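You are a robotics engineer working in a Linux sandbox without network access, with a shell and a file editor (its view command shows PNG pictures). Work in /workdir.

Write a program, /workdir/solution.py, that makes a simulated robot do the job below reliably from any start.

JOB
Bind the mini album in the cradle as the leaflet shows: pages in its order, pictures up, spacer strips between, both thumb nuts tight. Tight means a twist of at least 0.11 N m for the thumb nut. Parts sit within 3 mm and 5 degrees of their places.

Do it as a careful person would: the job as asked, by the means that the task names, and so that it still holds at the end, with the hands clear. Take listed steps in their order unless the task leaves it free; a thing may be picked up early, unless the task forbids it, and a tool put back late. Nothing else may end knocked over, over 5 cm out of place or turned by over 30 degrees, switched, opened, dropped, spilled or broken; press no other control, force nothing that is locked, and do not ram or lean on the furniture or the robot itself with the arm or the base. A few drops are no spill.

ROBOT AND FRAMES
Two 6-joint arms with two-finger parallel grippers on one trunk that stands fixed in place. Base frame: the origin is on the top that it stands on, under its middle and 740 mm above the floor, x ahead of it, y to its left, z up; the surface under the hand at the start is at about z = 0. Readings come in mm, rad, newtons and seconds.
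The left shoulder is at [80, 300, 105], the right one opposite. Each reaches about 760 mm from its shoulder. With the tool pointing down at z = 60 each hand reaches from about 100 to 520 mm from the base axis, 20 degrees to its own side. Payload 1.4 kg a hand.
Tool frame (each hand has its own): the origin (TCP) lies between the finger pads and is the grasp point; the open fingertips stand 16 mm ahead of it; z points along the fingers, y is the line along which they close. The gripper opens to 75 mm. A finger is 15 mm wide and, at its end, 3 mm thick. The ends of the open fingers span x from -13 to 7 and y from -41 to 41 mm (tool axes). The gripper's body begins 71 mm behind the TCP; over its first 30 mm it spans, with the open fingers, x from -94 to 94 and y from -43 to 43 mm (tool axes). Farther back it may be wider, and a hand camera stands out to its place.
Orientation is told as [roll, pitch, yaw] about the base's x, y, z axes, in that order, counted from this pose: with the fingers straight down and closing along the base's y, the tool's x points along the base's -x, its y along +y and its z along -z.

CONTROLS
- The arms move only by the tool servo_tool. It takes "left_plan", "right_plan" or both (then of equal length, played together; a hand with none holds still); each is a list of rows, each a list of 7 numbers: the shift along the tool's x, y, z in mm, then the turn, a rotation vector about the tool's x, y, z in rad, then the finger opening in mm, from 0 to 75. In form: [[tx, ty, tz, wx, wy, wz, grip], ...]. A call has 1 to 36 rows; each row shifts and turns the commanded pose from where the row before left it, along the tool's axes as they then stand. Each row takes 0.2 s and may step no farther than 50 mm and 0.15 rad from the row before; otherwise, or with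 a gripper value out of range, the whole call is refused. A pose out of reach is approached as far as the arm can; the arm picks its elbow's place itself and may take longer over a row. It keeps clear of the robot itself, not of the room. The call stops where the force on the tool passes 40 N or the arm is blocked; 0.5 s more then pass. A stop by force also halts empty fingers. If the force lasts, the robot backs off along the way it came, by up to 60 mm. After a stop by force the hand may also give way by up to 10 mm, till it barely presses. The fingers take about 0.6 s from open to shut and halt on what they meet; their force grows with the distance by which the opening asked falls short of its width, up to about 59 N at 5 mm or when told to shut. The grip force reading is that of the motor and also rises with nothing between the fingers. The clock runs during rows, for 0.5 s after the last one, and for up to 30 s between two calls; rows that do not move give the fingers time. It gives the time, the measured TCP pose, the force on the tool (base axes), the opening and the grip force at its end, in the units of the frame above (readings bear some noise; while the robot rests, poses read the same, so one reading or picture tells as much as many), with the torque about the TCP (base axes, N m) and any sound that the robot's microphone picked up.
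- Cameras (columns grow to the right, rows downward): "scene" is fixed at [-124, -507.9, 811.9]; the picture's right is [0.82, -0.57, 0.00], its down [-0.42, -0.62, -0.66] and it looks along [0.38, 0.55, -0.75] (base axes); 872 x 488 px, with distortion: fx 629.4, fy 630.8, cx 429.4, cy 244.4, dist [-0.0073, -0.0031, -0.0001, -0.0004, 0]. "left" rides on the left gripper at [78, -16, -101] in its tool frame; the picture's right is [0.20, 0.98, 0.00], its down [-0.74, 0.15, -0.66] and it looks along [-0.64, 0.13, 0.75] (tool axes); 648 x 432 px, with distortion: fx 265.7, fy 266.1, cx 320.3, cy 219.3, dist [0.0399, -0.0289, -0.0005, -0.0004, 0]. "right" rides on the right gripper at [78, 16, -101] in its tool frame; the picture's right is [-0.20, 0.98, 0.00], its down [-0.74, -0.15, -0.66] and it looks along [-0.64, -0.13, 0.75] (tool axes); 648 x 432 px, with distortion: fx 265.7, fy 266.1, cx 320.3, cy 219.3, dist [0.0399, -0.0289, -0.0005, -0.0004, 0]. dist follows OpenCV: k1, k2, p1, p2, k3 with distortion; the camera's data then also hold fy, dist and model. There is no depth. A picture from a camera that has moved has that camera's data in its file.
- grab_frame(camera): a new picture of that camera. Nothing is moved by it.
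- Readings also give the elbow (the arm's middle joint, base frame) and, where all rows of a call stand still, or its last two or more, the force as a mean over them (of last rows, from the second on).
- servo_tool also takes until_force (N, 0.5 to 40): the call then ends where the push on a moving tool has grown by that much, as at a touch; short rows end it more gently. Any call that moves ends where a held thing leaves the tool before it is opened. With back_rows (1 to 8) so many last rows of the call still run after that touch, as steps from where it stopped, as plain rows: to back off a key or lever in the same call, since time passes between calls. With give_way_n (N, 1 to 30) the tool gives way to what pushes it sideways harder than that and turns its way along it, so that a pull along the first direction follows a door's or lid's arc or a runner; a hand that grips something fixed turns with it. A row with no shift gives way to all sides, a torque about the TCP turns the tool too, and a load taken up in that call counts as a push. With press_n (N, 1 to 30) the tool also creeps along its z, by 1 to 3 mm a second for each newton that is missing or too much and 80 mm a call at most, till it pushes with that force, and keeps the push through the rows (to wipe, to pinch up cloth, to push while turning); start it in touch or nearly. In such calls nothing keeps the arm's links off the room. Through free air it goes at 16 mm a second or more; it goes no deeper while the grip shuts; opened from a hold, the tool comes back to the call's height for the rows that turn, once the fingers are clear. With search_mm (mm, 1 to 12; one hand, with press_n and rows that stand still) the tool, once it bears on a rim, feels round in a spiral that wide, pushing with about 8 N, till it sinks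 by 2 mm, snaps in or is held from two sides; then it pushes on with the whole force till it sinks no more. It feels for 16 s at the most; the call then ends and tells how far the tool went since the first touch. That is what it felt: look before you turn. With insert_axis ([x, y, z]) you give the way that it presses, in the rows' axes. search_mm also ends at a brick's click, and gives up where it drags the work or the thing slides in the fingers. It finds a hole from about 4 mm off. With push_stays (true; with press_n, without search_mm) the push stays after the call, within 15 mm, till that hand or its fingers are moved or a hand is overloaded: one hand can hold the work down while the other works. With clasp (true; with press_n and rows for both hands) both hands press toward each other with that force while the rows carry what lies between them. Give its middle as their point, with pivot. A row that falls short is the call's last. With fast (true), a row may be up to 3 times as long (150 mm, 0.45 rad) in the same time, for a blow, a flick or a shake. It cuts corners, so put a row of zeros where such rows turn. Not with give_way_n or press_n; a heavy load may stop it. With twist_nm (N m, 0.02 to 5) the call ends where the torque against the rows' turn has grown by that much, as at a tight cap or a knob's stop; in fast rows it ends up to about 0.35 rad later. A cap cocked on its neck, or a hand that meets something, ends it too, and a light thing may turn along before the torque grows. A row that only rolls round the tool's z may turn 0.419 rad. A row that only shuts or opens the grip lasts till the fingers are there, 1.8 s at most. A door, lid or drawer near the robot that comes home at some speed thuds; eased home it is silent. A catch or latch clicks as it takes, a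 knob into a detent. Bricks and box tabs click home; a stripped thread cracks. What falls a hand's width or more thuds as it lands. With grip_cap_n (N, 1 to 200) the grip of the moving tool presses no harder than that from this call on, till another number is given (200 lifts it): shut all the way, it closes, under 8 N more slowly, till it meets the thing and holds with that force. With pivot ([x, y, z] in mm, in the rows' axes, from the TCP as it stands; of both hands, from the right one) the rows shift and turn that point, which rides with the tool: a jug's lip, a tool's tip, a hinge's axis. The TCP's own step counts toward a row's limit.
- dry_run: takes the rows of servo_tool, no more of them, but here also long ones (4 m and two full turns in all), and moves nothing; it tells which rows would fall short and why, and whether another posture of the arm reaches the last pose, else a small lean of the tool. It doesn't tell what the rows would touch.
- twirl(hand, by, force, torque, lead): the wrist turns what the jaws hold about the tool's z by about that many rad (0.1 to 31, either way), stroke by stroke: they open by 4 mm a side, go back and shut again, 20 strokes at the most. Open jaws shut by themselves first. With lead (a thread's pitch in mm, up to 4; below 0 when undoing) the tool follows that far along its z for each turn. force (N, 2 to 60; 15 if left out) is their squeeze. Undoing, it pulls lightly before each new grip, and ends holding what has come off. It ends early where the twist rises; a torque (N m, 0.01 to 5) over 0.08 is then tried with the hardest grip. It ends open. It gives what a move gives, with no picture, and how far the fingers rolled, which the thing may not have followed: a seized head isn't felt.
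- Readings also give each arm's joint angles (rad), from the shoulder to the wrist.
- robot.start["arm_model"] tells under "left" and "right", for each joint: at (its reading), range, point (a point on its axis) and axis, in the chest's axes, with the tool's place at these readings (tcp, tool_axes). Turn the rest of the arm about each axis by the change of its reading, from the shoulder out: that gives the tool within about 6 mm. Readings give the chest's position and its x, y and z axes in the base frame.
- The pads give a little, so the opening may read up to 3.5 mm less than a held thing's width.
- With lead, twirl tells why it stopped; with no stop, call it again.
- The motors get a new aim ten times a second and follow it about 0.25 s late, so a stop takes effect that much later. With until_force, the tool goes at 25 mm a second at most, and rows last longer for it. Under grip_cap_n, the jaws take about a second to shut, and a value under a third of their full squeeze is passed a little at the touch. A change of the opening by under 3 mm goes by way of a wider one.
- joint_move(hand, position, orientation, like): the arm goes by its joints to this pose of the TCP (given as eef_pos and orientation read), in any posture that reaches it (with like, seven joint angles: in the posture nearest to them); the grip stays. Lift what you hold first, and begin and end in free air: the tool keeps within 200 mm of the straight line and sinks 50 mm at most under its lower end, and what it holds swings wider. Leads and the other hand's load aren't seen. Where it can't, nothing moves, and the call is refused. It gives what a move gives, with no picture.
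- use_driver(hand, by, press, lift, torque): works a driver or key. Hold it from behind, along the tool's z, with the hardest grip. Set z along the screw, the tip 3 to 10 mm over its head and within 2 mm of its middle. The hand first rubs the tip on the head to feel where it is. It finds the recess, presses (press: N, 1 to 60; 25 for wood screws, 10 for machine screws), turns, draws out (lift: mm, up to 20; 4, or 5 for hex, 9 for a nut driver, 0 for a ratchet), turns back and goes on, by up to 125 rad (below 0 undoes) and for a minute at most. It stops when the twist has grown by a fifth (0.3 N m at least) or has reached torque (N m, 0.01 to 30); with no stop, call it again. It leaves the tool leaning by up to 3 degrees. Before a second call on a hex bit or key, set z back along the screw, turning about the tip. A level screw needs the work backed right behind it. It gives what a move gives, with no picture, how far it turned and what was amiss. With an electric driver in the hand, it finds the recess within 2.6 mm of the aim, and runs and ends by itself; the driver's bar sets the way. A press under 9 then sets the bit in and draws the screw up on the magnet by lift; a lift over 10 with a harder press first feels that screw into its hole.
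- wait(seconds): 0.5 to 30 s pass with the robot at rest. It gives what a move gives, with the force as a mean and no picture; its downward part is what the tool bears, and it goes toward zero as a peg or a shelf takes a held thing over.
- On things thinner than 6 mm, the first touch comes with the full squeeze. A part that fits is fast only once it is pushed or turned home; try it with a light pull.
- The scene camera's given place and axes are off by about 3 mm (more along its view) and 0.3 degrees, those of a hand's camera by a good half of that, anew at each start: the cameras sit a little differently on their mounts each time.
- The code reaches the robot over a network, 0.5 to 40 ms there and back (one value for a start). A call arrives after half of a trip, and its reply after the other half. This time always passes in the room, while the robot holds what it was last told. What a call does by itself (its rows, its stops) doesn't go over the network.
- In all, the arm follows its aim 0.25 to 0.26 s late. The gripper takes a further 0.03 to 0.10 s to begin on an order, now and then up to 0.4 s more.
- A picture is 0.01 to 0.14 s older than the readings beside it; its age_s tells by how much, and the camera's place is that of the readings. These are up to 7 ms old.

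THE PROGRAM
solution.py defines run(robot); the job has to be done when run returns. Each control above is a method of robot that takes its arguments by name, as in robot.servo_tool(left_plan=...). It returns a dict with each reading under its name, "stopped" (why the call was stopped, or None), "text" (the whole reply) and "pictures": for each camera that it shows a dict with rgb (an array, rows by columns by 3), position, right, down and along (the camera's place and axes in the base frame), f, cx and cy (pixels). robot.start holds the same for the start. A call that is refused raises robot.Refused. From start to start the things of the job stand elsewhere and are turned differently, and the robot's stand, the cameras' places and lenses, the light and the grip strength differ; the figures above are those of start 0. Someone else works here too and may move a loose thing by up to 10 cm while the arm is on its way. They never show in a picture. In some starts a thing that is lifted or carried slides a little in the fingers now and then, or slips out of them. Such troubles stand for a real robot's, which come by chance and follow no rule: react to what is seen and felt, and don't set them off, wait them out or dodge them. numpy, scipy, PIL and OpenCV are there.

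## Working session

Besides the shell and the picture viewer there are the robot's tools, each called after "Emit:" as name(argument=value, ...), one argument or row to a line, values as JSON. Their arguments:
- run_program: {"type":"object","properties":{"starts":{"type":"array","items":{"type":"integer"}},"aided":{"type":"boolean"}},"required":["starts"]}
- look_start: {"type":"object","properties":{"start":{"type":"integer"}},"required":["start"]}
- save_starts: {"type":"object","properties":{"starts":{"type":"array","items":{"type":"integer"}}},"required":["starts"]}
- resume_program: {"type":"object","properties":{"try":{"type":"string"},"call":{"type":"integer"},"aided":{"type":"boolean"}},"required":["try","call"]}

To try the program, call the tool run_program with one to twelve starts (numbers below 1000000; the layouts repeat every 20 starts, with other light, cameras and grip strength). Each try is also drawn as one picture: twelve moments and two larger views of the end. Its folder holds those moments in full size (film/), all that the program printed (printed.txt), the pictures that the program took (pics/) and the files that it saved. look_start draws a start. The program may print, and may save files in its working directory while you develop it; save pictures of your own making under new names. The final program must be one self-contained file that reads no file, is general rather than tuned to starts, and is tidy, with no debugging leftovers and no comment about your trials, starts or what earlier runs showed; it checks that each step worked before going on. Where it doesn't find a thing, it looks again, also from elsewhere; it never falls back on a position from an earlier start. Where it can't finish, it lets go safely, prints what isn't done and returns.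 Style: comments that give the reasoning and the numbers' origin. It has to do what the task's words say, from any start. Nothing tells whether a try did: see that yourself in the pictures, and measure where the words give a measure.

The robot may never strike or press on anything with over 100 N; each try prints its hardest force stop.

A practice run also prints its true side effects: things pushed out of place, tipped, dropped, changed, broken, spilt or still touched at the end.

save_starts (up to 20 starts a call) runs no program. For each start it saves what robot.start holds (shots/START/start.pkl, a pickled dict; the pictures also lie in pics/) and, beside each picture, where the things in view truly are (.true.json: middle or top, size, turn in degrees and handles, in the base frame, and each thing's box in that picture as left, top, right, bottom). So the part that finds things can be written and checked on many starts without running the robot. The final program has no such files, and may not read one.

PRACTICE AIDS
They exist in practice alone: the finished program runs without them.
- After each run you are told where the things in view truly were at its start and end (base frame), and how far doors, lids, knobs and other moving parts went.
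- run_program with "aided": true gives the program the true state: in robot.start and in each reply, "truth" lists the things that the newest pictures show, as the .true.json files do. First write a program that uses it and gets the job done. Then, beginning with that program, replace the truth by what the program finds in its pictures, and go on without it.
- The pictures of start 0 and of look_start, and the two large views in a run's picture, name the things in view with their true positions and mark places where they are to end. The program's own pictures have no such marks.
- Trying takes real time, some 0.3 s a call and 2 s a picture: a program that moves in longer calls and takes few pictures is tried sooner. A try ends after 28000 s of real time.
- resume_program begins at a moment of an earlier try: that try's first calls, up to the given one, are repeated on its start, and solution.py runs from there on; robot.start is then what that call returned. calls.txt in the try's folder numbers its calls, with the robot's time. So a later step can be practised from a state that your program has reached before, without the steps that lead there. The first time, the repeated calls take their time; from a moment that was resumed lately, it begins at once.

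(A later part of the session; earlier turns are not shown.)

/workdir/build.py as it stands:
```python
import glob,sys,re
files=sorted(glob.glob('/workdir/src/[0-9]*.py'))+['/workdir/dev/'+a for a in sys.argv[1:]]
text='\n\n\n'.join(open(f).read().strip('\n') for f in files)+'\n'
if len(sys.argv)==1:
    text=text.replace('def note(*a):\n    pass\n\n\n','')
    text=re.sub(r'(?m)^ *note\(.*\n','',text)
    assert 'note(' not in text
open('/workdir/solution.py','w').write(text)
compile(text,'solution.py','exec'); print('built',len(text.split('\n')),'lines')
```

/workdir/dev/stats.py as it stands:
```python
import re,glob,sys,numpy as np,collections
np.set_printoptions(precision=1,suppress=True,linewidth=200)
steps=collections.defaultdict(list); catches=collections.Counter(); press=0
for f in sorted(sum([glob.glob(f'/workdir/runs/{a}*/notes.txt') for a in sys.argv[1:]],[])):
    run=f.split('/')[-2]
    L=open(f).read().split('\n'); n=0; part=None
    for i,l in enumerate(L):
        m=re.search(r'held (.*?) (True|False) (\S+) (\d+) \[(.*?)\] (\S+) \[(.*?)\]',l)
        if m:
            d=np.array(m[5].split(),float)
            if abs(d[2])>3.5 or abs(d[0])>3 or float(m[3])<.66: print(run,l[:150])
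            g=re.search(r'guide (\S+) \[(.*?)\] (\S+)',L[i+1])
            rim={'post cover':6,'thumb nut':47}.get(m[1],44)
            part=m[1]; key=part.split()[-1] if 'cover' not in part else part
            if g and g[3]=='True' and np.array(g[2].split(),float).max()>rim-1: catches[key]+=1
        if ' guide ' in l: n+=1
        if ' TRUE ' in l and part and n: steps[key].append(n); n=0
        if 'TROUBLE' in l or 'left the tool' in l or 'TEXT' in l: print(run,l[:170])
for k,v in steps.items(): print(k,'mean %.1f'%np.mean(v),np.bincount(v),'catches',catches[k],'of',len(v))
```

```bash
cd /workdir; sed -n 331,640p src/70_job.py; cat src/80_run.py; cat dev/hooks.py dev/run0.py
```

```text
        arm.load, arm.in_hand, arm.load_share = part, frame(inverse(grasp)[:3, :3], (x, 0, z)), 1.0
        arm.taken_from = start = arm.pose
        if isinstance(part, Nut):
            # Shutting may jolt it up by 4 mm. Pressed back onto the ground it has a known height,
            # so that a picture shows where it sits along the pads.
            part.pose = start @ arm.in_hand
            arm.go(raised(start, -6), pace=3)
            self.see_lying(arm, part)
            arm.in_hand = inverse(arm.pose) @ part.pose
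        elif self.album.spears(part):  # hanging aslant on a post, it is wedged till it lies level
            start = level(*part.pose[:2, 3], carry(part.pose, part.holes)[:, 2].max(), yaw_of(part.pose))
            start = start @ inverse(arm.in_hand)
            arm.go(start, pace=3)
        arm.go(raised(start, 18), pace=6)
        self.see_held(arm)

    def fetch(self, part):
        """The arm that holds the part, after taking it if need be."""
        for arm in self.arms:
            if arm.load is part:
                return arm
        if part.pose is None:
            raise Trouble(f"the {part.name} is not in sight")
        for plan in self.plans(part):
            self.engage(plan.arm)
            if not plan.arm.meets_itself(*self.way_to(plan.arm, raised(plan.pose @ plan.grasp, -4))):
                note('PLAN', part.name, plan.arm.name, plan.cost, plan.grasp[:3, 0])
                part.pose, part.seat = plan.pose, plan.seat
                self.take(plan.arm, part, plan.grasp)
                return plan.arm
        raise Trouble(f"the {part.name} is out of reach")

    def let_go(self, arm, width):
        """Open a little, for a picture stands 5 mm from a strip, and rise straight up."""
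        arm.set_grip(width + 3.5)
        arm.load = None
        arm.go(raised(arm.pose, 16), pace=8)
        arm.grip = WIDE_OPEN
        self.rise(arm)

    # -- stacking --

    def see_cradle(self, view, boxes):
        result = fit_around(self.cradle, [view], self.cradle.pose, (4, 4, 0.05, 0.001, 0.001, 0.06), boxes)
        note('cradle', result.share, result.count, difference(self.cradle.pose, result.pose))
        if not self.cradle.is_shown_by(result):
            raise Trouble("the cradle is no longer where it was")
        self.album.pose = result.pose @ inverse(self.cradle.pose) @ self.album.pose
        self.cradle.pose = result.pose

    def see_album(self, view, boxes):
        """The top part shows where the posts are to within its play on them, their own outlines show the rest."""
        album, top = self.album, self.album.parts[-1]
        middle, seat = np.mean(top.holes, axis=0), album.place_of(top, album.thick - top.thick)
        result = fit_about(middle, top.edges, [view], seat, ON_SEAT, boxes)
        if not top.is_shown_by(result):
            note('album', view.sure, result.share, result.count, difference(seat, result.pose))
            raise Trouble("the album is no longer where it was")
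        rough = level(*carry(result.pose, middle)[:2], album.pose[2, 3], yaw_of(result.pose @ inverse(top.seat)))
        rough = rough @ shift(y=-POST_Y)
        marks = fit(album.marks, [view], rough, (0.5, 0.5, 0.05, 0.001, 0.001, 0.007), boxes, reaches=(3, 2, 2))
        note('album', view.sure, result.share, result.count, marks.share, marks.count, difference(album.pose, marks.pose), (marks.pose - rough)[:2, 3])
        album.pose = marks.pose

    def line_up(self, arm):
        """Bring the load to 2.5 mm above its rim; from below that, straight up first.

        A joint that reverses first stands still for some 0.01 rad, which bends the path. So the
        joints arrive on their way down, and a smaller tilt than that is left as it is.
        """
        here, rim = arm.pose, arm.load.rim
        change = difference(here, self.holding(arm, rim + 2.5))
        if np.linalg.norm(change[3:5]) < 0.012:
            change[3:5] = 0
        goal = moved(here, change)
        lift = rim + 3 - self.album.misfit(arm.load, 0)[1].min()
        way = [raised(here, lift)] if lift > 2.4 else []
        arm.go(*way, raised(goal, 3), goal, pace=3)

    def thread(self, arm, end):
        """Get the load past its rim, but no lower than the height end() above the album's underside.

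        A post's tip finds a hole from 1.4 mm off, and each move errs by about 0.5 mm.
        """
        part, rim, catches = arm.load, arm.load.rim, 0
        for step in range(25):
            self.see_held(arm)
            aside, heights = self.album.misfit(part, 0)
            note('guide', aside, heights, arm.presses)
            if arm.presses and isinstance(part, Nut) and aside < 3:  # its thread has hold: it must not be lifted
                part.pose = raised(part.pose, min(end() - heights.mean(), 0))
            if self.is_threaded(part):
                return
            catches += arm.presses or heights.min() < rim - 1
            in_line = aside < 0.55 + 0.03 * step and heights.max() < rim + 5 and np.ptp(heights) < 2
            if not arm.presses and (in_line or heights.max() < rim - 1):
                arm.go(raised(arm.pose, max(end() - 1, rim - 5) - heights.mean()), pace=3, until_force=2.5 * TOUCH)
            elif catches < 5:
                self.line_up(arm)
            else:
                break
        raise Trouble(f"the {part.name} caught on its way down")

    def lower(self, arm, end):
        """Past its rim the load is held in line, and the posts hide its holes: now only the hand is watched."""
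        part = arm.load
        for _ in range(6):
            height = self.album.misfit(part, 0)[1].mean()
            note('lower', *self.album.misfit(part, 0), arm.presses)
            if arm.presses or height < end() + 1:
                return
            arm.go(self.holding(arm, max(end() - 1, height - 12)), pace=3, until_force=2.5 * TOUCH)
            arm.look()
            part.pose = arm.pose @ arm.in_hand

    def set_on(self, arm, end):
        """Bring the load to its seat, by way of a place beside it from which the seat can be seen."""
        part = arm.load
        above = self.holding(arm, part.rim + (18 if self.album.parts else 29))
        self.travel(arm, shift(*self.album.pose[:2, 1] * -(35 + part.width / 2)) @ above)
        view = self.see_held(arm)
        (self.see_album if self.album.parts else self.see_cradle)(view, part.boxes(part.pose))
        arm.go(self.holding(arm, part.rim + 18), self.holding(arm, part.rim + 8), pace=20)
        self.thread(arm, end)
        self.lower(arm, end)

    def is_threaded(self, part):
        """Whether the part lies over its seat, at whatever height."""
        if part.pose is None:
            return False
        aside, heights = self.album.misfit(part, 0)
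        return aside < 4 and heights.max() < part.rim - 2

    def press_down(self, arm, part):
        """A board that has stuck on the posts slides on when the shut fingers push between them."""
        def over(height):
            return self.album.pose @ upright(0, POST_Y, height + FINGERTIP, yaw)

        yaw = arm.bearing(self.album.pose) - yaw_of(self.album.pose)
        arm.grip = 0.0
        self.travel(arm, over(POST_TOP + 8))
        arm.go(over(self.album.thick + part.thick), pace=4, until_force=2 * TOUCH)
        self.let_go(arm, 0)

    def see_seated(self, arm, part):
        """Measure the part that was let go over its seat. It is down unless another height fits clearly better."""
        view, height = arm.look(), self.album.thick
        seat = self.album.place_of(part, height)
        down = fit_about(np.mean(part.holes, axis=0), part.edges, [view], seat, ON_SEAT)
        caught = max((fit_around(part, [view], guess, ON_POSTS, enough=0.9) for guess in (seat, part.pose)),
                     key=lambda result: result.share)
        result = caught if caught.share > down.share + 0.08 else down
        part.pose = result.pose
        note('seated', result.share, result.count, difference(seat, result.pose), *self.album.misfit(part, height))
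        if not part.is_shown_by(result):
            raise Trouble(f"the {part.name} is not on its seat")
        return np.abs(self.album.misfit(part, height)[1]).max() < SEATED

    def stack(self, part):
        def end():
            """The fingertips come down on the stack before the part does; it slides the rest of the way."""
            reach = -carry(inverse(arm.in_hand), (0, 0, FINGERTIP))[2]
            return self.album.thick + max(0, reach + 0.5) if self.album.parts else 0

        if self.is_threaded(part):  # it has slipped out of the fingers into place
            arm = min(self.arms, key=lambda arm: arm.distance(self.album.pose))
            self.travel(arm, upright(*self.album.pose[:2, 3], CLEAR + FINGERTIP, arm.bearing(self.album.pose)))
        else:
            arm = self.fetch(part)
            self.set_on(arm, end)
            self.let_go(arm, part.width)
        down = self.see_seated(arm, part)
        if not down and self.album.parts and self.is_threaded(part):
            self.press_down(arm, part)
            down = self.see_seated(arm, part)
        if not down:
            raise Trouble(f"the {part.name} has caught above its seat")
        self.album.parts.append(part)

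    # -- the nuts --

    def at_nut(self, arm, nut, angle, height=0):
        """The tool's pose round a nut, turned by an angle from straight ahead, its tips at the head's foot."""
        return upright(*nut.pose[:2, 3], nut.pose[2, 3] + 3 + FINGERTIP + height, arm.bearing(nut.pose) + angle)

    def see_nut(self, arm, nut):
        """One picture leaves the nut's distance open; the newest one from another side settles that."""
        view = arm.look()
        nut.views = [other for other in nut.views if np.linalg.norm(other.eye - view.eye) > 80][-1:] + [view]
        leeway = (2.1, 2.1, 2.1 if len(nut.views) > 1 else 0.4, 0.002, 0.002, 0.002)
        result = fit_around(nut, nut.views, level(*nut.pose[:3, 3], 0), leeway, enough=nut.least_share + 0.1)
        note('nut', view.sure, len(nut.views), result.share, result.count, (inverse(self.album.pose) @ result.pose)[:3, 3], (inverse(self.album.pose) @ arm.pose)[:3, 3])
        nut.pose = result.pose
        if not (nut.is_shown_by(result) and self.is_threaded(nut)):
            raise Trouble("the thumb nut is not on its post")

    def grip_nut(self, arm, nut):
        """Close round the nut at the start of a stroke."""
        for attempt in range(4):
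            self.see_nut(arm, nut)
            goal = self.at_nut(arm, nut, STROKE)
            if np.linalg.norm((goal - arm.pose)[:3, 3]) < 1.0 + 0.2 * attempt:
                break
            arm.go(goal, pace=5, until_force=2.5 * TOUCH)
        arm.set_grip(0, grip_cap_n=60)  # the pads then slip on the knurl at 0.3 to 0.6 N m, which spares the thread
        if not arm.spans(nut):
            raise Trouble("the fingers did not close on the thumb nut")

    def turn_nut(self, arm, nut, angle, pace):
        """Turn the held nut clockwise. Tells whether the twist stopped that."""
        start = frame(arm.pose[:3, :3], np.r_[nut.pose[:2, 3], arm.pose[2, 3]])
        arm.swivel(start, nut.pose[:3, 3], -angle, pace, twist_nm=TWIST)
        nut.views = ()  # it has sunk, and the album may have shifted in the cradle
        note('turned', arm.read('moment'), arm.read('contact_force'), float(yaw_of(inverse(start) @ arm.pose)))
        return "torque" in (arm.reading["stopped"] or "")

    def screw_down(self, nut):
        """With a pitch of 1 mm, the 6.4 mm from the post's tip to the cover take a dozen strokes."""
        arm = min(self.arms, key=lambda arm: 2e-5 * arm.distance(nut.pose) + max(
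            arm.strain(self.at_nut(arm, nut, angle)) for angle in (-STROKE, 0, STROKE)))
        arm.grip, nut.views, stops = nut.width + 14, (), 0
        self.travel(arm, self.at_nut(arm, nut, 0, 20))
        self.see_nut(arm, nut)
        self.travel(arm, self.at_nut(arm, nut, STROKE, 20))
        for _ in range(22):
            self.grip_nut(arm, nut)
            # A stop comes 0.25 s late. So after one, a short slow stroke checks that the nut holds the twist.
            stopped = self.turn_nut(arm, nut, *((0.5, 0.03) if stops else (2 * STROKE, 0.13)))
            stops = stops + 1 if stopped else 0
            if stops == 2:
                break
            arm.set_grip(nut.width + 14)
            self.see_nut(arm, nut)
            back = wrap(arm.bearing(nut.pose) - yaw_of(arm.pose @ FINGERS_DOWN)) + STROKE
            arm.swivel(self.at_nut(arm, nut, STROKE - back), nut.pose[:3, 3], back, 0.35, fast=True)
        self.let_go(arm, nut.width + 8)
        if stops < 2 or self.album.misfit(nut, self.album.thick)[1].max() > 2:
            raise Trouble("the thumb nut did not come down tight")
        self.see_nut(arm, nut)
        self.album.nuts.append(nut)

    def fasten(self, nut):
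        if not self.is_threaded(nut):
            arm = self.fetch(nut)
            self.set_on(arm, lambda: THREAD_TOP - 4)  # it is pressed on, should it sit higher in the fingers than seen
            nut.pose = raised(nut.pose, -self.album.misfit(nut, THREAD_TOP)[1].mean())
            # Half a turn under a light push makes the thread bite before the fingers let go.
            arm.swivel(raised(arm.pose, -2), nut.pose[:3, 3], -1.5 * STROKE, 0.13, twist_nm=TWIST)
            self.let_go(arm, nut.width + 4)
        self.screw_down(nut)

    # -- the whole --

    def free_hand(self):
        """After a mishap: rise clear, and let go of whatever is not carried freely."""
        arm = self.working
        if arm and arm.load and not self.is_threaded(arm.load):
            self.rise(arm)
            if arm.spans(arm.load):
                return
        if arm:
            self.let_go(arm, arm.opening + 3 if arm.opening > 5 else 0)

    def put_back(self):
        for arm in self.arms:
            if arm.load:
                self.travel(arm, raised(arm.taken_from, 20))
                arm.go(raised(arm.taken_from, 1), pace=4, until_force=2 * TOUCH)
                self.let_go(arm, arm.load.width + 4)

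    def persist(self, step, part):
        """Whatever goes wrong, things may no longer be where they were: look round, then go on from there."""
        for attempt in range(ATTEMPTS):
            try:
                if attempt in (2, 4):  # the hold itself may be at fault
                    self.put_back()
                if attempt:
                    self.look_round([part])
                return step(part)
            except Trouble as trouble:
                print(f"Trouble: {trouble}.")
                note('TROUBLE', trouble)
                part.misses += 1
                self.free_hand()
        raise Trouble(f"{ATTEMPTS} attempts at the {part.name} have failed")

    def bind(self):
        self.find_mat()
        self.look_round(self.parts)
        pages = self.read_leaflet()
        note([page.name for page in pages])
        self.choose_album_pose()
        self.persist(self.stack, self.post_cover)
        for strip, board in zip(self.strips, [*pages, self.top_cover]):
            self.persist(self.stack, strip)
            self.persist(self.stack, board)
        for nut in self.nuts:
            self.persist(self.fasten, nut)
        self.persist(self.fasten, self.album.nuts.pop(0))  # tightening the second may have eased the first

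    def clear_hands(self):
        self.free_hand()
        self.put_back()
        self.park()
def run(robot):
    job = Job(robot)
    for step in (job.bind, job.clear_hands):
        try:
            step()
        except (Trouble, robot.Refused, ValueError) as trouble:  # a fit without a solution raises the last
            print(f"Stopped: {trouble}.")
    if job.missing:
        print("Not done: " + ", ".join(part.name for part in job.missing) + ".")
    else:
        print("The album is bound and both nuts are tight.")
import pickle, time, sys, traceback, io, os
np.set_printoptions(precision=2, suppress=True, linewidth=200)
LOG = []
class Counting:
    def __init__(self, robot, n=0):
        self.robot, self.n, self.start, self.Refused, self.truth = robot, n, robot.start, robot.Refused, None
        self.clock = 0
    def __getattr__(self, name):
        f = getattr(self.robot, name)
        def call(**k):
            self.n += 1
            r = f(**k)
            if 'truth' in r: self.truth = r['truth']
            if 'clock' in r: self.clock = r['clock']
            if r.get('stopped'): note('STOP', name, r['stopped'])
            m = [l for l in r.get('text', '').split('\n') if 'sound' in l.lower() or 'heard' in l.lower()]
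            if m or name == 'twirl': note('TEXT', name, m if name != 'twirl' else r['text'][:400])
            return r
        return call
ROBOT = None
_look = Arm.look
def _logged_look(self, *a, **k):
    view = _look(self, *a, **k)
    f = sys._getframe(1)
    view.index = len(LOG)
    LOG.append(dict(h=self.name, rgb=cv2.imencode('.png', view.rgb.astype(np.uint8))[1], lens=(view.focal, view.centre, view.dist), pose=view.pose, told=view.told,
                    free=np.packbits(view.free), sure=view.sure, mat_colour=view.mat_colour, mount=self.mount, opening=self.opening, tool=self.pose, mat=self.mat,
                    where=f.f_code.co_name + '<' + f.f_back.f_code.co_name, clock=self.reading['clock'], truth=ROBOT.truth, call=ROBOT.n,
                    in_hand=self.in_hand, load=self.load and self.load.name, joints=self.joints))
    return view
Arm.look = _logged_look
def save_log():
    for k in range(0, len(LOG), 70): pickle.dump(LOG[k:k + 70], open('views%02d.pkl' % (k // 70), 'wb'))
NOTES = open('notes.txt', 'w')
def note(*a):
    def f(x):
        if isinstance(x, np.ndarray) and x.shape == (6,) and a[0] not in ('guide',): x = x * [1, 1, 1, 57.3, 57.3, 57.3]
        return '%.2f' % x if isinstance(x, float) else ' '.join(str(x).split())
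    print('#%d c%d %.0fs' % (len(LOG) - 1, ROBOT.n, ROBOT.clock), *map(f, a), file=NOTES, flush=True)
class _P(pickle.Pickler):
    def persistent_id(self, obj):
        if isinstance(obj, type) and globals().get(obj.__name__) is obj and obj.__module__ == __name__: return obj.__name__
        if isinstance(obj, Counting): return '@robot'
class _U(pickle.Unpickler):
    def persistent_load(self, pid):
        return ROBOT if pid == '@robot' else None if pid == '@none' else globals()[pid]
def save_state(job, tag=''):
    readings = [a.reading for a in job.arms]
    for a in job.arms: a.reading = {k: v for k, v in a.reading.items() if k != 'pictures'}; a.finger_views = a.finger_views if len(a.finger_views) < 5 else [None] * 5
    _P(open('state_%d.pkl' % ROBOT.n, 'wb')).dump(job)
    note('STATE', ROBOT.n, tag)
def load_state(run, call):
    return _U(open(f'/workdir/runs/{run}/state_{call}.pkl', 'rb')).load()
def true_of(thing):
    t = ROBOT.truth or []
    t = t['things'] if isinstance(t, dict) else t
    key = thing.name if 'cover' in thing.name else thing.name.split()[-1]
    t = [x for x in t if x['name'].endswith(key)]
    if not t or thing.pose is None: return None
    x = min(t, key=lambda x: np.linalg.norm(np.array(x['centre']) - thing.pose[:3, 3] - (0, 0, thing.height / 2)))
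    return x['centre'], x['yaw'], x['tilt'], x['foot_top_z']
_persist = Job.persist
def _logged_persist(self, step, part):
    save_state(self, part.name)
    _persist(self, step, part)
    note('TRUE', true_of(part), part.pose[:3, 3])
Job.persist = _logged_persist
_see_nut = Job.see_nut
def _logged_nut(self, arm, nut):
    _see_nut(self, arm, nut)
    if ROBOT.truth: note('true', true_of(nut))
Job.see_nut = _logged_nut
_run = run
_init = Job.__init__
def _keep(self, robot):
    global JOB
    _init(self, robot); JOB = self
Job.__init__ = _keep
def run(robot):
    global ROBOT
    ROBOT = Counting(robot)
    try:
        _run(ROBOT)
    except Exception:
        print(traceback.format_exc()[-600:])
    save_state(JOB, 'end')
    save_log()
```

```bash
cd /workdir; python build.py hooks.py run0.py; df -h /workdir | tail -1; du -sh runs
```

```text
built 1987 lines
/dev/vda        252G   35G   47G  43% /
30G	runs
```

Emit:
run_program(
  starts=[172,182,183,184,185,186,187,188,189,190,191,192],
  aided=true,
)

```text
start 172: the program ran to its end; ended at 789 s after 603 calls; force stops 0; side effects: none; picture: runs/052_start172/film.png
truly, at the start (base frame, mm): binding cradle middle [240.0, 9.0, 23.0], turned 165.0 degrees; post cover middle [225.0, -295.0, 42.0], turned -90.0 degrees; spacer strip middle [182.0, -145.0, 22.0], turned -89.0 degrees; album page middle [335.0, 181.0, 23.0], turned -87.0 degrees; spacer strip middle [236.0, -145.0, 22.0], turned -92.0 degrees; album page middle [225.0, 331.0, 23.0], turned -89.0 degrees; spacer strip middle [290.0, -145.0, 22.0], turned -90.0 degrees; album page middle [335.0, 331.0, 23.0], turned -91.0 degrees; spacer strip middle [344.0, -145.0, 22.0], turned -88.0 degrees; album page middle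 [225.0, 181.0, 23.0], turned -93.0 degrees; spacer strip middle [398.0, -145.0, 22.0], turned -91.0 degrees; patterned cover middle [335.0, -295.0, 22.0], turned -92.0 degrees; thumb nut middle [360.0, 55.0, 14.0], turned 90.0 degrees; thumb nut middle [360.0, -15.0, 14.0], turned 90.0 degrees; drying rest middle [280.0, 335.0, 14.0], turned -90.0 degrees; drying rest middle [280.0, -295.0, 14.0], turned -90.0 degrees
truly, at the end (base frame, mm): binding cradle middle [240.0, 9.0, 23.0], turned 165.0 degrees; post cover middle [240.0, 9.0, 54.0], turned -16.0 degrees; album page middle [245.0, 8.0, 42.0], turned -16.0 degrees; album page middle [244.0, 8.0, 48.0], turned -16.0 degrees; album page middle [245.0, 8.0, 55.0], turned -16.0 degrees; album page middle [245.0, 7.0, 61.0], turned -16.0 degrees; patterned cover middle [241.0, 8.0, 66.0], turned -16.0 degrees; thumb nut middle [279.0, 18.0, 74.0], turned 67.0 degrees; thumb nut middle [212.0, 37.0, 73.0], turned 72.0 degrees; drying rest middle [280.0, 335.0, 14.0], turned -90.0 degrees; drying rest middle [280.0, -295.0, 14.0], turned -90.0 degrees; drying rest middle [280.0, 185.0, 14.0], turned -90.0 degrees; drying rest middle [290.0, -145.0, 14.0], turned -90.0 degrees; napkin middle [208.0, -732.0, 23.0], its own corners [[228.0, -704.0, 2.0], [259.0, -773.0, 20.0], [283.0, -785.0, 47.0], [115.0, -799.0, 0.0]], 27% lying open; project board middle [290.0, 20.0, 4.0], turned -90.0 degrees; pen pot middle [595.0, -535.0, 49.0], turned 90.0 degrees
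The album is bound and both nuts are tight.

start 182: the program ran to its end; ended at 731 s after 580 calls; force stops 0; side effects: none; picture: runs/052_start182/film.png
truly, at the start (base frame, mm): binding cradle middle [230.0, -80.0, 23.0], turned -90.0 degrees; post cover middle [225.0, -395.0, 42.0], turned -90.0 degrees; spacer strip middle [182.0, -245.0, 22.0], turned -89.0 degrees; album page middle [335.0, 81.0, 23.0], turned -87.0 degrees; spacer strip middle [236.0, -245.0, 22.0], turned -92.0 degrees; album page middle [225.0, 231.0, 23.0], turned -89.0 degrees; spacer strip middle [290.0, -245.0, 22.0], turned -90.0 degrees; album page middle [335.0, 231.0, 23.0], turned -91.0 degrees; spacer strip middle [344.0, -245.0, 22.0], turned -88.0 degrees; album page middle [225.0, 81.0, 23.0], turned -93.0 degrees; spacer strip middle [398.0, -245.0, 22.0], turned -91.0 degrees; patterned cover middle [335.0, -395.0, 22.0], turned -92.0 degrees; thumb nut middle [351.0, -28.0, 14.0], turned 14.0 degrees; thumb nut middle [367.0, -130.0, 14.0], turned -36.0 degrees; drying rest middle [290.0, -245.0, 14.0], turned -90.0 degrees; drying rest middle [280.0, 235.0, 14.0], turned -90.0 degrees
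truly, at the end (base frame, mm): binding cradle middle [230.0, -80.0, 23.0], turned -90.0 degrees; post cover middle [230.0, -80.0, 54.0], turned -90.0 degrees; spacer strip middle [249.0, -79.0, 56.0], turned -90.0 degrees; album page middle [231.0, -84.0, 42.0], turned -90.0 degrees; spacer strip middle [250.0, -79.0, 37.0], turned -90.0 degrees; album page middle [231.0, -84.0, 48.0], turned -90.0 degrees; spacer strip middle [250.0, -79.0, 43.0], turned 90.0 degrees; album page middle [231.0, -84.0, 55.0], turned -90.0 degrees; spacer strip middle [250.0, -79.0, 50.0], turned -90.0 degrees; album page middle [230.0, -83.0, 61.0], turned -90.0 degrees; spacer strip middle [250.0, -79.0, 63.0], turned -91.0 degrees; patterned cover middle [231.0, -79.0, 66.0], turned -91.0 degrees; thumb nut middle [249.0, -45.0, 74.0], turned 17.0 degrees; thumb nut middle [249.0, -115.0, 74.0], turned -20.0 degrees; drying rest middle [280.0, -395.0, 14.0], turned -90.0 degrees; drying rest middle [290.0, -245.0, 14.0], turned -90.0 degrees
The album is bound and both nuts are tight.

start 183: the program ran to its end; ended at 788 s after 657 calls; force stops 0; side effects: none; picture: runs/052_start183/film.png
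truly, at the start (base frame, mm): binding cradle middle [280.0, 20.0, 23.0], turned -90.0 degrees; post cover middle [275.0, -295.0, 42.0], turned -90.0 degrees; spacer strip middle [232.0, -145.0, 22.0], turned -89.0 degrees; album page middle [385.0, 181.0, 23.0], turned -87.0 degrees; spacer strip middle [286.0, -145.0, 22.0], turned -92.0 degrees; album page middle [275.0, 331.0, 23.0], turned -89.0 degrees; spacer strip middle [340.0, -145.0, 22.0], turned -90.0 degrees; album page middle [385.0, 331.0, 23.0], turned -91.0 degrees; spacer strip middle [394.0, -145.0, 22.0], turned -88.0 degrees; album page middle [275.0, 181.0, 23.0], turned -93.0 degrees; spacer strip middle [448.0, -145.0, 22.0], turned -91.0 degrees; patterned cover middle [385.0, -295.0, 22.0], turned -92.0 degrees; thumb nut middle [410.0, 55.0, 14.0], turned 90.0 degrees; thumb nut middle [410.0, -15.0, 14.0], turned 90.0 degrees; drying rest middle [330.0, -295.0, 14.0], turned -90.0 degrees; drying rest middle [330.0, 335.0, 14.0], turned -90.0 degrees
truly, at the end (base frame, mm): binding cradle middle [280.0, 20.0, 23.0], turned -90.0 degrees; post cover middle [280.0, 21.0, 54.0], turned -90.0 degrees; spacer strip middle [300.0, 20.0, 50.0], turned -90.0 degrees; album page middle [281.0, 15.0, 42.0], turned -91.0 degrees; spacer strip middle [299.0, 21.0, 37.0], turned -90.0 degrees; album page middle [281.0, 16.0, 48.0], turned -90.0 degrees; spacer strip middle [300.0, 20.0, 43.0], turned -91.0 degrees; album page middle [281.0, 16.0, 55.0], turned -90.0 degrees; spacer strip middle [300.0, 20.0, 56.0], turned 90.0 degrees; album page middle [281.0, 16.0, 61.0], turned -91.0 degrees; spacer strip middle [300.0, 20.0, 63.0], turned 89.0 degrees; patterned cover middle [281.0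, 21.0, 66.0], turned -90.0 degrees; thumb nut middle [299.0, 55.0, 74.0], turned 82.0 degrees; thumb nut middle [299.0, -15.0, 74.0], turned 106.0 degrees; drying rest middle [330.0, 335.0, 14.0], turned -90.0 degrees; drying rest middle [330.0, -295.0, 14.0], turned -90.0 degrees
The album is bound and both nuts are tight.

start 184: the program ran to its end; ended at 782 s after 618 calls; force stops 0; side effects: none; picture: runs/052_start184/film.png
truly, at the start (base frame, mm): binding cradle middle [280.0, 70.0, 23.0], turned -90.0 degrees; post cover middle [275.0, -245.0, 42.0], turned -90.0 degrees; spacer strip middle [232.0, -95.0, 22.0], turned -89.0 degrees; album page middle [385.0, 231.0, 23.0], turned -87.0 degrees; spacer strip middle [286.0, -95.0, 22.0], turned -92.0 degrees; album page middle [275.0, 381.0, 23.0], turned -89.0 degrees; spacer strip middle [340.0, -95.0, 22.0], turned -90.0 degrees; album page middle [385.0, 381.0, 23.0], turned -91.0 degrees; spacer strip middle [394.0, -95.0, 22.0], turned -88.0 degrees; album page middle [275.0, 231.0, 23.0], turned -93.0 degrees; spacer strip middle [448.0, -95.0, 22.0], turned -91.0 degrees; patterned cover middle [385.0, -245.0, 22.0], turned -92.0 degrees; thumb nut middle [410.0, 105.0, 14.0], turned 90.0 degrees; thumb nut middle [391.0, 34.0, 14.0], turned -76.0 degrees; drying rest middle [330.0, -245.0, 14.0], turned -90.0 degrees; drying rest middle [330.0, 235.0, 14.0], turned -90.0 degrees
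truly, at the end (base frame, mm): binding cradle middle [280.0, 70.0, 23.0], turned -90.0 degrees; post cover middle [280.0, 70.0, 54.0], turned -90.0 degrees; album page middle [281.0, 65.0, 42.0], turned -90.0 degrees; album page middle [281.0, 66.0, 48.0], turned -90.0 degrees; album page middle [280.0, 66.0, 55.0], turned -91.0 degrees; album page middle [280.0, 66.0, 61.0], turned -91.0 degrees; patterned cover middle [281.0, 70.0, 66.0], turned -91.0 degrees; thumb nut middle [300.0, 105.0, 73.0], turned 67.0 degrees; thumb nut middle [299.0, 35.0, 74.0], turned -89.0 degrees; drying rest middle [330.0, 385.0, 14.0], turned -90.0 degrees; drying rest middle [330.0, -245.0, 14.0], turned -90.0 degrees; drying rest middle [330.0, 235.0, 14.0], turned -90.0 degrees; drying rest middle [340.0, -95.0, 14.0], turned -90.0 degrees; napkin middle [258.0, -682.0, 23.0], its own corners [[278.0, -654.0, 2.0], [309.0, -723.0, 20.0], [333.0, -735.0, 47.0], [165.0, -749.0, 0.0]], 27% lying open; project board middle [340.0, 70.0, 4.0], turned -90.0 degrees; napkin middle [43.0, -669.0, 21.0], its own corners [[53.0, -625.0, 0.0], [96.0, -715.0, 7.0], [-23.0, -782.0, 0.0], [-70.0, -616.0, 0.0]], 35% lying open
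The album is bound and both nuts are tight.

start 185: the program ran to its end; ended at 770 s after 639 calls; force stops 0; side effects: none; picture: runs/052_start185/film.png
truly, at the start (base frame, mm): binding cradle middle [280.0, 70.0, 23.0], turned -90.0 degrees; post cover middle [275.0, -245.0, 42.0], turned -90.0 degrees; spacer strip middle [232.0, -95.0, 22.0], turned -89.0 degrees; album page middle [385.0, 231.0, 23.0], turned -87.0 degrees; spacer strip middle [286.0, -95.0, 22.0], turned -92.0 degrees; album page middle [275.0, 381.0, 23.0], turned -89.0 degrees; spacer strip middle [340.0, -95.0, 22.0], turned -90.0 degrees; album page middle [385.0, 381.0, 23.0], turned -91.0 degrees; spacer strip middle [394.0, -95.0, 22.0], turned -88.0 degrees; album page middle [275.0, 231.0, 23.0], turned -93.0 degrees; spacer strip middle [448.0, -95.0, 22.0], turned -91.0 degrees; patterned cover middle [385.0, -245.0, 22.0], turned -92.0 degrees; thumb nut middle [410.0, 105.0, 14.0], turned 90.0 degrees; thumb nut middle [410.0, 35.0, 14.0], turned 90.0 degrees; drying rest middle [330.0, 235.0, 14.0], turned -90.0 degrees; drying rest middle [330.0, -245.0, 14.0], turned -90.0 degrees
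truly, at the end (base frame, mm): binding cradle middle [280.0, 70.0, 23.0], turned -90.0 degrees; post cover middle [280.0, 70.0, 54.0], turned -90.0 degrees; spacer strip middle [299.0, 70.0, 43.0], turned -90.0 degrees; album page middle [280.0, 65.0, 42.0], turned -90.0 degrees; album page middle [280.0, 65.0, 48.0], turned -90.0 degrees; spacer strip middle [299.0, 70.0, 50.0], turned -89.0 degrees; album page middle [280.0, 65.0, 55.0], turned -89.0 degrees; spacer strip middle [299.0, 70.0, 56.0], turned -90.0 degrees; album page middle [279.0, 66.0, 61.0], turned -90.0 degrees; spacer strip middle [299.0, 70.0, 63.0], turned -90.0 degrees; patterned cover middle [280.0, 69.0, 66.0], turned -90.0 degrees; thumb nut middle [299.0, 35.0, 74.0], turned 83.0 degrees; thumb nut middle [299.0, 105.0, 74.0], turned 87.0 degrees; drying rest middle [330.0, 385.0, 14.0], turned -90.0 degrees; drying rest middle [330.0, -245.0, 14.0], turned -90.0 degrees; drying rest middle [330.0, 235.0, 14.0], turned -90.0 degrees
The album is bound and both nuts are tight.

start 186: the program ran to its end; ended at 759 s after 582 calls; force stops 0; side effects: none; picture: runs/052_start186/film.png
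truly, at the start (base frame, mm): binding cradle middle [230.0, 20.0, 23.0], turned -90.0 degrees; post cover middle [225.0, -295.0, 42.0], turned -90.0 degrees; spacer strip middle [182.0, -145.0, 22.0], turned -89.0 degrees; album page middle [335.0, 181.0, 23.0], turned -87.0 degrees; spacer strip middle [236.0, -145.0, 22.0], turned -92.0 degrees; album page middle [225.0, 331.0, 23.0], turned -89.0 degrees; spacer strip middle [290.0, -145.0, 22.0], turned -90.0 degrees; album page middle [335.0, 331.0, 23.0], turned -91.0 degrees; spacer strip middle [344.0, -145.0, 22.0], turned -88.0 degrees; album page middle [225.0, 181.0, 23.0], turned -93.0 degrees; spacer strip middle [398.0, -145.0, 22.0], turned -91.0 degrees; patterned cover middle [335.0, -295.0, 22.0], turned -92.0 degrees; thumb nut middle [360.0, 55.0, 14.0], turned 90.0 degrees; thumb nut middle [365.0, 3.0, 14.0], turned -169.0 degrees; drying rest middle [280.0, -295.0, 14.0], turned -90.0 degrees; drying rest middle [280.0, 335.0, 14.0], turned -90.0 degrees
truly, at the end (base frame, mm): binding cradle middle [230.0, 20.0, 23.0], turned -90.0 degrees; post cover middle [230.0, 20.0, 54.0], turned -90.0 degrees; album page middle [230.0, 15.0, 42.0], turned -91.0 degrees; album page middle [230.0, 15.0, 48.0], turned -91.0 degrees; album page middle [230.0, 15.0, 55.0], turned -91.0 degrees; album page middle [229.0, 15.0, 61.0], turned -91.0 degrees; patterned cover middle [230.0, 19.0, 66.0], turned -91.0 degrees; thumb nut middle [248.0, -15.0, 74.0], turned 65.0 degrees; thumb nut middle [249.0, 55.0, 74.0], turned 174.0 degrees; drying rest middle [280.0, 335.0, 14.0], turned -90.0 degrees; drying rest middle [280.0, -295.0, 14.0], turned -90.0 degrees; drying rest middle [280.0, 185.0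, 14.0], turned -90.0 degrees; drying rest middle [290.0, -145.0, 14.0], turned -90.0 degrees; napkin middle [208.0, -732.0, 23.0], its own corners [[228.0, -704.0, 2.0], [259.0, -773.0, 20.0], [283.0, -785.0, 47.0], [115.0, -799.0, 0.0]], 27% lying open; project board middle [290.0, 20.0, 4.0], turned -90.0 degrees; pen pot middle [595.0, -535.0, 49.0], turned 90.0 degrees
The album is bound and both nuts are tight.

start 187: the program ran to its end; ended at 747 s after 577 calls; force stops 0; side effects: none; picture: runs/052_start187/film.png
truly, at the start (base frame, mm): binding cradle middle [280.0, 20.0, 23.0], turned -90.0 degrees; post cover middle [275.0, -295.0, 42.0], turned -90.0 degrees; spacer strip middle [232.0, -145.0, 22.0], turned -89.0 degrees; album page middle [385.0, 181.0, 23.0], turned -87.0 degrees; spacer strip middle [286.0, -145.0, 22.0], turned -92.0 degrees; album page middle [275.0, 331.0, 23.0], turned -89.0 degrees; spacer strip middle [340.0, -145.0, 22.0], turned -90.0 degrees; album page middle [385.0, 331.0, 23.0], turned -91.0 degrees; spacer strip middle [394.0, -145.0, 22.0], turned -88.0 degrees; album page middle [275.0, 181.0, 23.0], turned -93.0 degrees; spacer strip middle [448.0, -145.0, 22.0], turned -91.0 degrees; patterned cover middle [385.0, -295.0, 22.0], turned -92.0 degrees; thumb nut middle [410.0, 55.0, 14.0], turned 90.0 degrees; thumb nut middle [423.0, -20.0, 14.0], turned 135.0 degrees; drying rest middle [330.0, -295.0, 14.0], turned -90.0 degrees; drying rest middle [330.0, 335.0, 14.0], turned -90.0 degrees
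truly, at the end (base frame, mm): binding cradle middle [280.0, 20.0, 23.0], turned -90.0 degrees; post cover middle [280.0, 20.0, 54.0], turned -90.0 degrees; spacer strip middle [299.0, 21.0, 37.0], turned -90.0 degrees; album page middle [280.0, 16.0, 42.0], turned -90.0 degrees; spacer strip middle [299.0, 21.0, 43.0], turned -90.0 degrees; album page middle [280.0, 16.0, 48.0], turned -90.0 degrees; spacer strip middle [299.0, 20.0, 50.0], turned 90.0 degrees; album page middle [280.0, 16.0, 55.0], turned -90.0 degrees; spacer strip middle [299.0, 20.0, 56.0], turned -90.0 degrees; album page middle [280.0, 15.0, 61.0], turned -90.0 degrees; spacer strip middle [300.0, 21.0, 63.0], turned 90.0 degrees; patterned cover middle [281.0, 21.0, 66.0], turned -90.0 degrees; thumb nut middle [299.0, 55.0, 74.0], turned 81.0 degrees; thumb nut middle [299.0, -15.0, 74.0], turned 154.0 degrees; drying rest middle [330.0, 335.0, 14.0], turned -90.0 degrees; drying rest middle [330.0, -295.0, 14.0], turned -90.0 degrees
The album is bound and both nuts are tight.

start 188: the program ran to its end; ended at 789 s after 632 calls; force stops 0; side effects: none; picture: runs/052_start188/film.png
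truly, at the start (base frame, mm): binding cradle middle [280.0, 70.0, 23.0], turned -90.0 degrees; post cover middle [275.0, -245.0, 42.0], turned -90.0 degrees; spacer strip middle [232.0, -95.0, 22.0], turned -89.0 degrees; album page middle [385.0, 231.0, 23.0], turned -87.0 degrees; spacer strip middle [286.0, -95.0, 22.0], turned -92.0 degrees; album page middle [275.0, 381.0, 23.0], turned -89.0 degrees; spacer strip middle [340.0, -95.0, 22.0], turned -90.0 degrees; album page middle [385.0, 381.0, 23.0], turned -91.0 degrees; spacer strip middle [394.0, -95.0, 22.0], turned -88.0 degrees; album page middle [275.0, 231.0, 23.0], turned -93.0 degrees; spacer strip middle [448.0, -95.0, 22.0], turned -91.0 degrees; patterned cover middle [385.0, -245.0, 22.0], turned -92.0 degrees; thumb nut middle [410.0, 105.0, 14.0], turned 90.0 degrees; thumb nut middle [410.0, 35.0, 14.0], turned 90.0 degrees; drying rest middle [330.0, -245.0, 14.0], turned -90.0 degrees; drying rest middle [330.0, 235.0, 14.0], turned -90.0 degrees
truly, at the end (base frame, mm): binding cradle middle [280.0, 70.0, 23.0], turned -90.0 degrees; post cover middle [280.0, 70.0, 54.0], turned -91.0 degrees; album page middle [280.0, 65.0, 42.0], turned -90.0 degrees; album page middle [280.0, 66.0, 48.0], turned -90.0 degrees; album page middle [280.0, 66.0, 55.0], turned -90.0 degrees; album page middle [280.0, 65.0, 61.0], turned -91.0 degrees; patterned cover middle [280.0, 70.0, 66.0], turned -91.0 degrees; thumb nut middle [299.0, 35.0, 73.0], turned 68.0 degrees; thumb nut middle [299.0, 105.0, 74.0], turned 39.0 degrees; drying rest middle [330.0, 385.0, 14.0], turned -90.0 degrees; drying rest middle [330.0, -245.0, 14.0], turned -90.0 degrees; drying rest middle [330.0, 235.0, 14.0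], turned -90.0 degrees; drying rest middle [340.0, -95.0, 14.0], turned -90.0 degrees; napkin middle [258.0, -682.0, 23.0], its own corners [[278.0, -654.0, 2.0], [309.0, -723.0, 20.0], [333.0, -735.0, 47.0], [165.0, -749.0, 0.0]], 27% lying open; project board middle [340.0, 70.0, 4.0], turned -90.0 degrees; napkin middle [43.0, -669.0, 21.0], its own corners [[53.0, -625.0, 0.0], [96.0, -715.0, 7.0], [-23.0, -782.0, 0.0], [-70.0, -616.0, 0.0]], 35% lying open
Trouble: the thumb nut is no longer where it was.
The album is bound and both nuts are tight.

start 189: the program ran to its end; ended at 758 s after 595 calls; force stops 0; side effects: none; picture: runs/052_start189/film.png
truly, at the start (base frame, mm): binding cradle middle [230.0, -30.0, 23.0], turned -90.0 degrees; post cover middle [225.0, -345.0, 42.0], turned -90.0 degrees; spacer strip middle [182.0, -195.0, 22.0], turned -89.0 degrees; album page middle [335.0, 131.0, 23.0], turned -87.0 degrees; spacer strip middle [236.0, -195.0, 22.0], turned -92.0 degrees; album page middle [225.0, 281.0, 23.0], turned -89.0 degrees; spacer strip middle [290.0, -195.0, 22.0], turned -90.0 degrees; album page middle [335.0, 281.0, 23.0], turned -91.0 degrees; spacer strip middle [344.0, -195.0, 22.0], turned -88.0 degrees; album page middle [225.0, 131.0, 23.0], turned -93.0 degrees; spacer strip middle [398.0, -195.0, 22.0], turned -91.0 degrees; patterned cover middle [335.0, -345.0, 22.0], turned -92.0 degrees; thumb nut middle [360.0, 5.0, 14.0], turned 90.0 degrees; thumb nut middle [360.0, -65.0, 14.0], turned 90.0 degrees; drying rest middle [280.0, 285.0, 14.0], turned -90.0 degrees; drying rest middle [280.0, -345.0, 14.0], turned -90.0 degrees
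truly, at the end (base frame, mm): binding cradle middle [230.0, -30.0, 23.0], turned -90.0 degrees; post cover middle [230.0, -30.0, 54.0], turned -90.0 degrees; spacer strip middle [249.0, -29.0, 56.0], turned -90.0 degrees; album page middle [231.0, -34.0, 42.0], turned -90.0 degrees; spacer strip middle [250.0, -30.0, 37.0], turned -90.0 degrees; album page middle [230.0, -34.0, 48.0], turned -90.0 degrees; spacer strip middle [250.0, -29.0, 43.0], turned -90.0 degrees; album page middle [230.0, -33.0, 55.0], turned -90.0 degrees; spacer strip middle [249.0, -30.0, 50.0], turned 90.0 degrees; album page middle [230.0, -33.0, 61.0], turned -90.0 degrees; spacer strip middle [250.0, -29.0, 63.0], turned -90.0 degrees; patterned cover middle [231.0, -29.0, 66.0], turned -90.0 degrees; thumb nut middle [249.0, 5.0, 73.0], turned 66.0 degrees; thumb nut middle [249.0, -65.0, 73.0], turned 103.0 degrees; drying rest middle [280.0, -345.0, 14.0], turned -90.0 degrees; drying rest middle [280.0, 285.0, 14.0], turned -90.0 degrees
The album is bound and both nuts are tight.

start 190: the program ran to its end; ended at 799 s after 632 calls; force stops 0; side effects: none; picture: runs/052_start190/film.png
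truly, at the start (base frame, mm): binding cradle middle [230.0, 20.0, 23.0], turned -90.0 degrees; post cover middle [225.0, -295.0, 42.0], turned -90.0 degrees; spacer strip middle [182.0, -145.0, 22.0], turned -89.0 degrees; album page middle [335.0, 181.0, 23.0], turned -87.0 degrees; spacer strip middle [236.0, -145.0, 22.0], turned -92.0 degrees; album page middle [225.0, 331.0, 23.0], turned -89.0 degrees; spacer strip middle [290.0, -145.0, 22.0], turned -90.0 degrees; album page middle [335.0, 331.0, 23.0], turned -91.0 degrees; spacer strip middle [344.0, -145.0, 22.0], turned -88.0 degrees; album page middle [225.0, 181.0, 23.0], turned -93.0 degrees; spacer strip middle [398.0, -145.0, 22.0], turned -91.0 degrees; patterned cover middle [335.0, -295.0, 22.0], turned -92.0 degrees; thumb nut middle [360.0, 55.0, 14.0], turned 90.0 degrees; thumb nut middle [374.0, -17.0, 14.0], turned 154.0 degrees; drying rest middle [280.0, -295.0, 14.0], turned -90.0 degrees; drying rest middle [280.0, 335.0, 14.0], turned -90.0 degrees
truly, at the end (base frame, mm): binding cradle middle [230.0, 20.0, 23.0], turned -90.0 degrees; post cover middle [230.0, 20.0, 54.0], turned -90.0 degrees; album page middle [230.0, 15.0, 42.0], turned -90.0 degrees; album page middle [230.0, 14.0, 48.0], turned -90.0 degrees; spacer strip middle [249.0, 20.0, 43.0], turned -90.0 degrees; album page middle [230.0, 14.0, 55.0], turned -90.0 degrees; album page middle [230.0, 15.0, 61.0], turned -90.0 degrees; patterned cover middle [230.0, 19.0, 66.0], turned -91.0 degrees; thumb nut middle [249.0, 55.0, 74.0], turned 77.0 degrees; thumb nut middle [248.0, -15.0, 74.0], turned -178.0 degrees; drying rest middle [280.0, 335.0, 14.0], turned -90.0 degrees; drying rest middle [280.0, -295.0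, 14.0], turned -90.0 degrees; drying rest middle [280.0, 185.0, 14.0], turned -90.0 degrees; drying rest middle [290.0, -145.0, 14.0], turned -90.0 degrees; napkin middle [208.0, -732.0, 23.0], its own corners [[228.0, -704.0, 2.0], [259.0, -773.0, 20.0], [283.0, -785.0, 47.0], [115.0, -799.0, 0.0]], 27% lying open; project board middle [290.0, 20.0, 4.0], turned -90.0 degrees
The album is bound and both nuts are tight.

start 191: the program ran to its end; ended at 785 s after 634 calls; force stops 0; side effects: none; picture: runs/052_start191/film.png
truly, at the start (base frame, mm): binding cradle middle [230.0, 20.0, 23.0], turned -90.0 degrees; post cover middle [225.0, -295.0, 42.0], turned -90.0 degrees; spacer strip middle [182.0, -145.0, 22.0], turned -89.0 degrees; album page middle [335.0, 181.0, 23.0], turned -87.0 degrees; spacer strip middle [236.0, -145.0, 22.0], turned -92.0 degrees; album page middle [225.0, 331.0, 23.0], turned -89.0 degrees; spacer strip middle [290.0, -145.0, 22.0], turned -90.0 degrees; album page middle [335.0, 331.0, 23.0], turned -91.0 degrees; spacer strip middle [344.0, -145.0, 22.0], turned -88.0 degrees; album page middle [225.0, 181.0, 23.0], turned -93.0 degrees; spacer strip middle [398.0, -145.0, 22.0], turned -91.0 degrees; patterned cover middle [335.0, -295.0, 22.0], turned -92.0 degrees; thumb nut middle [360.0, 55.0, 14.0], turned 90.0 degrees; thumb nut middle [360.0, -15.0, 14.0], turned 90.0 degrees; drying rest middle [280.0, 335.0, 14.0], turned -90.0 degrees; drying rest middle [280.0, -295.0, 14.0], turned -90.0 degrees
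truly, at the end (base frame, mm): binding cradle middle [230.0, 20.0, 23.0], turned -90.0 degrees; post cover middle [229.0, 20.0, 54.0], turned -90.0 degrees; spacer strip middle [248.0, 20.0, 43.0], turned -90.0 degrees; album page middle [229.0, 15.0, 42.0], turned -90.0 degrees; spacer strip middle [249.0, 19.0, 37.0], turned -90.0 degrees; album page middle [230.0, 14.0, 48.0], turned -90.0 degrees; spacer strip middle [249.0, 19.0, 50.0], turned -90.0 degrees; album page middle [230.0, 15.0, 55.0], turned -90.0 degrees; album page middle [229.0, 14.0, 61.0], turned -90.0 degrees; patterned cover middle [229.0, 20.0, 66.0], turned -91.0 degrees; thumb nut middle [248.0, -15.0, 74.0], turned 78.0 degrees; thumb nut middle [249.0, 55.0, 74.0], turned 86.0 degrees; drying rest middle [280.0, 335.0, 14.0], turned -90.0 degrees; drying rest middle [280.0, -295.0, 14.0], turned -90.0 degrees; drying rest middle [280.0, 185.0, 14.0], turned -90.0 degrees; drying rest middle [290.0, -145.0, 14.0], turned -90.0 degrees
The album is bound and both nuts are tight.

start 192: the program ran to its end; ended at 784 s after 616 calls; force stops 0; side effects: none; picture: runs/052_start192/film.png
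truly, at the start (base frame, mm): binding cradle middle [240.0, 9.0, 23.0], turned 165.0 degrees; post cover middle [225.0, -295.0, 42.0], turned -90.0 degrees; spacer strip middle [182.0, -145.0, 22.0], turned -89.0 degrees; album page middle [335.0, 181.0, 23.0], turned -87.0 degrees; spacer strip middle [236.0, -145.0, 22.0], turned -92.0 degrees; album page middle [225.0, 331.0, 23.0], turned -89.0 degrees; spacer strip middle [290.0, -145.0, 22.0], turned -90.0 degrees; album page middle [335.0, 331.0, 23.0], turned -91.0 degrees; spacer strip middle [344.0, -145.0, 22.0], turned -88.0 degrees; album page middle [225.0, 181.0, 23.0], turned -93.0 degrees; spacer strip middle [398.0, -145.0, 22.0], turned -91.0 degrees; patterned cover middle [335.0, -295.0, 22.0], turned -92.0 degrees; thumb nut middle [360.0, 55.0, 14.0], turned 90.0 degrees; thumb nut middle [360.0, -15.0, 14.0], turned 90.0 degrees; drying rest middle [280.0, 335.0, 14.0], turned -90.0 degrees; drying rest middle [280.0, -295.0, 14.0], turned -90.0 degrees
truly, at the end (base frame, mm): binding cradle middle [240.0, 9.0, 23.0], turned 165.0 degrees; post cover middle [241.0, 9.0, 54.0], turned -16.0 degrees; album page middle [245.0, 8.0, 42.0], turned -16.0 degrees; album page middle [245.0, 8.0, 48.0], turned -16.0 degrees; album page middle [244.0, 7.0, 55.0], turned -16.0 degrees; album page middle [245.0, 7.0, 61.0], turned -16.0 degrees; patterned cover middle [240.0, 8.0, 66.0], turned -16.0 degrees; thumb nut middle [279.0, 18.0, 74.0], turned 81.0 degrees; thumb nut middle [212.0, 37.0, 74.0], turned 82.0 degrees; drying rest middle [280.0, 335.0, 14.0], turned -90.0 degrees; drying rest middle [280.0, -295.0, 14.0], turned -90.0 degrees; drying rest middle [280.0, 185.0, 14.0],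 turned -90.0 degrees; drying rest middle [290.0, -145.0, 14.0], turned -90.0 degrees; napkin middle [208.0, -732.0, 23.0], its own corners [[228.0, -704.0, 2.0], [259.0, -773.0, 20.0], [283.0, -785.0, 47.0], [115.0, -799.0, 0.0]], 27% lying open; project board middle [290.0, 20.0, 4.0], turned -90.0 degrees; pen pot middle [595.0, -535.0, 49.0], turned 90.0 degrees
The album is bound and both nuts are tight.
```

```bash
cd /workdir; export PYTHONPATH=$PYTHONPATH:/workdir/dev; grep -H -E "TROUBLE|STOP |TEXT" runs/052_start*/notes.txt | grep -v "torque" | cut -c1-220 | head -40; python dev/stats.py 052 | cut -c1-220; ls runs/052_start188 | head -50
```

```text
runs/052_start188/notes.txt:#148 c349 391s TROUBLE the thumb nut is no longer where it was
052_start172 #89 c211 272s held yellow page True 0.96 202 [ 0.06 -0.04 6.94 0.36 -3.06 -0.01] 57.20 [ 4.2 -6.8 1.6]
052_start172 #135 c322 390s held patterned cover True 0.88 165 [ 0.06 0.04 4.22 -0.12 -2. 0.21] 59.10 [0.1 0.1 2.7]
052_start183 #38 c88 126s held red page True 0.96 197 [-0.13 -0.04 6.1 0.72 -2.66 0.03] 57.10 [ 1.2 -2.1 1.7]
052_start183 #72 c166 200s held green page True 0.88 188 [ 0.44 -0. 4.39 0.25 0.53 0.13] 57.10 [ 4.3 -3.6 1.9]
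052_start183 #155 c365 409s held thumb nut True 0.50 30 [ 0.01 -0.01 0.08 -0. -0. 0. ] 18.50 [-1.4 -1. 1.2]
052_start184 #140 c331 385s held patterned cover True 0.91 166 [ 0.53 -0.01 4.16 -0.2 -1.87 0.04] 58.70 [-0.3 3.6 1.9]
052_start188 #148 c349 391s TROUBLE the thumb nut is no longer where it was
052_start191 #127 c296 333s held blue page True 0.97 199 [-0.13 0.01 5.16 0.47 -1.71 0.27] 57.10 [ 2.2 -3.8 2.5]
post cover mean 6.2 [0 0 0 3 3 2 0 0 1 0 1 0 1 0 1] catches 1 of 12
strip mean 4.1 [ 0  0  0 22 22 10  2  2  1  0  1] catches 0 of 60
page mean 4.7 [ 0  0  0 15 14  8  3  2  4  0  2] catches 0 of 48
patterned cover mean 4.8 [0 0 0 3 6 0 0 2 0 0 0 1] catches 2 of 12
nut mean 4.2 [ 0  0  0 13  3  3  1  3  0  1] catches 0 of 24
calls.txt
film
film.png
notes.txt
pics
printed.txt
solution.py
state_126.pkl
state_155.pkl
state_184.pkl
state_20.pkl
state_211.pkl
state_238.pkl
state_262.pkl
state_290.pkl
state_319.pkl
state_343.pkl
state_482.pkl
state_57.pkl
state_608.pkl
state_632.pkl
state_98.pkl
views00.pkl
views01.pkl
views02.pkl
views03.pkl
```

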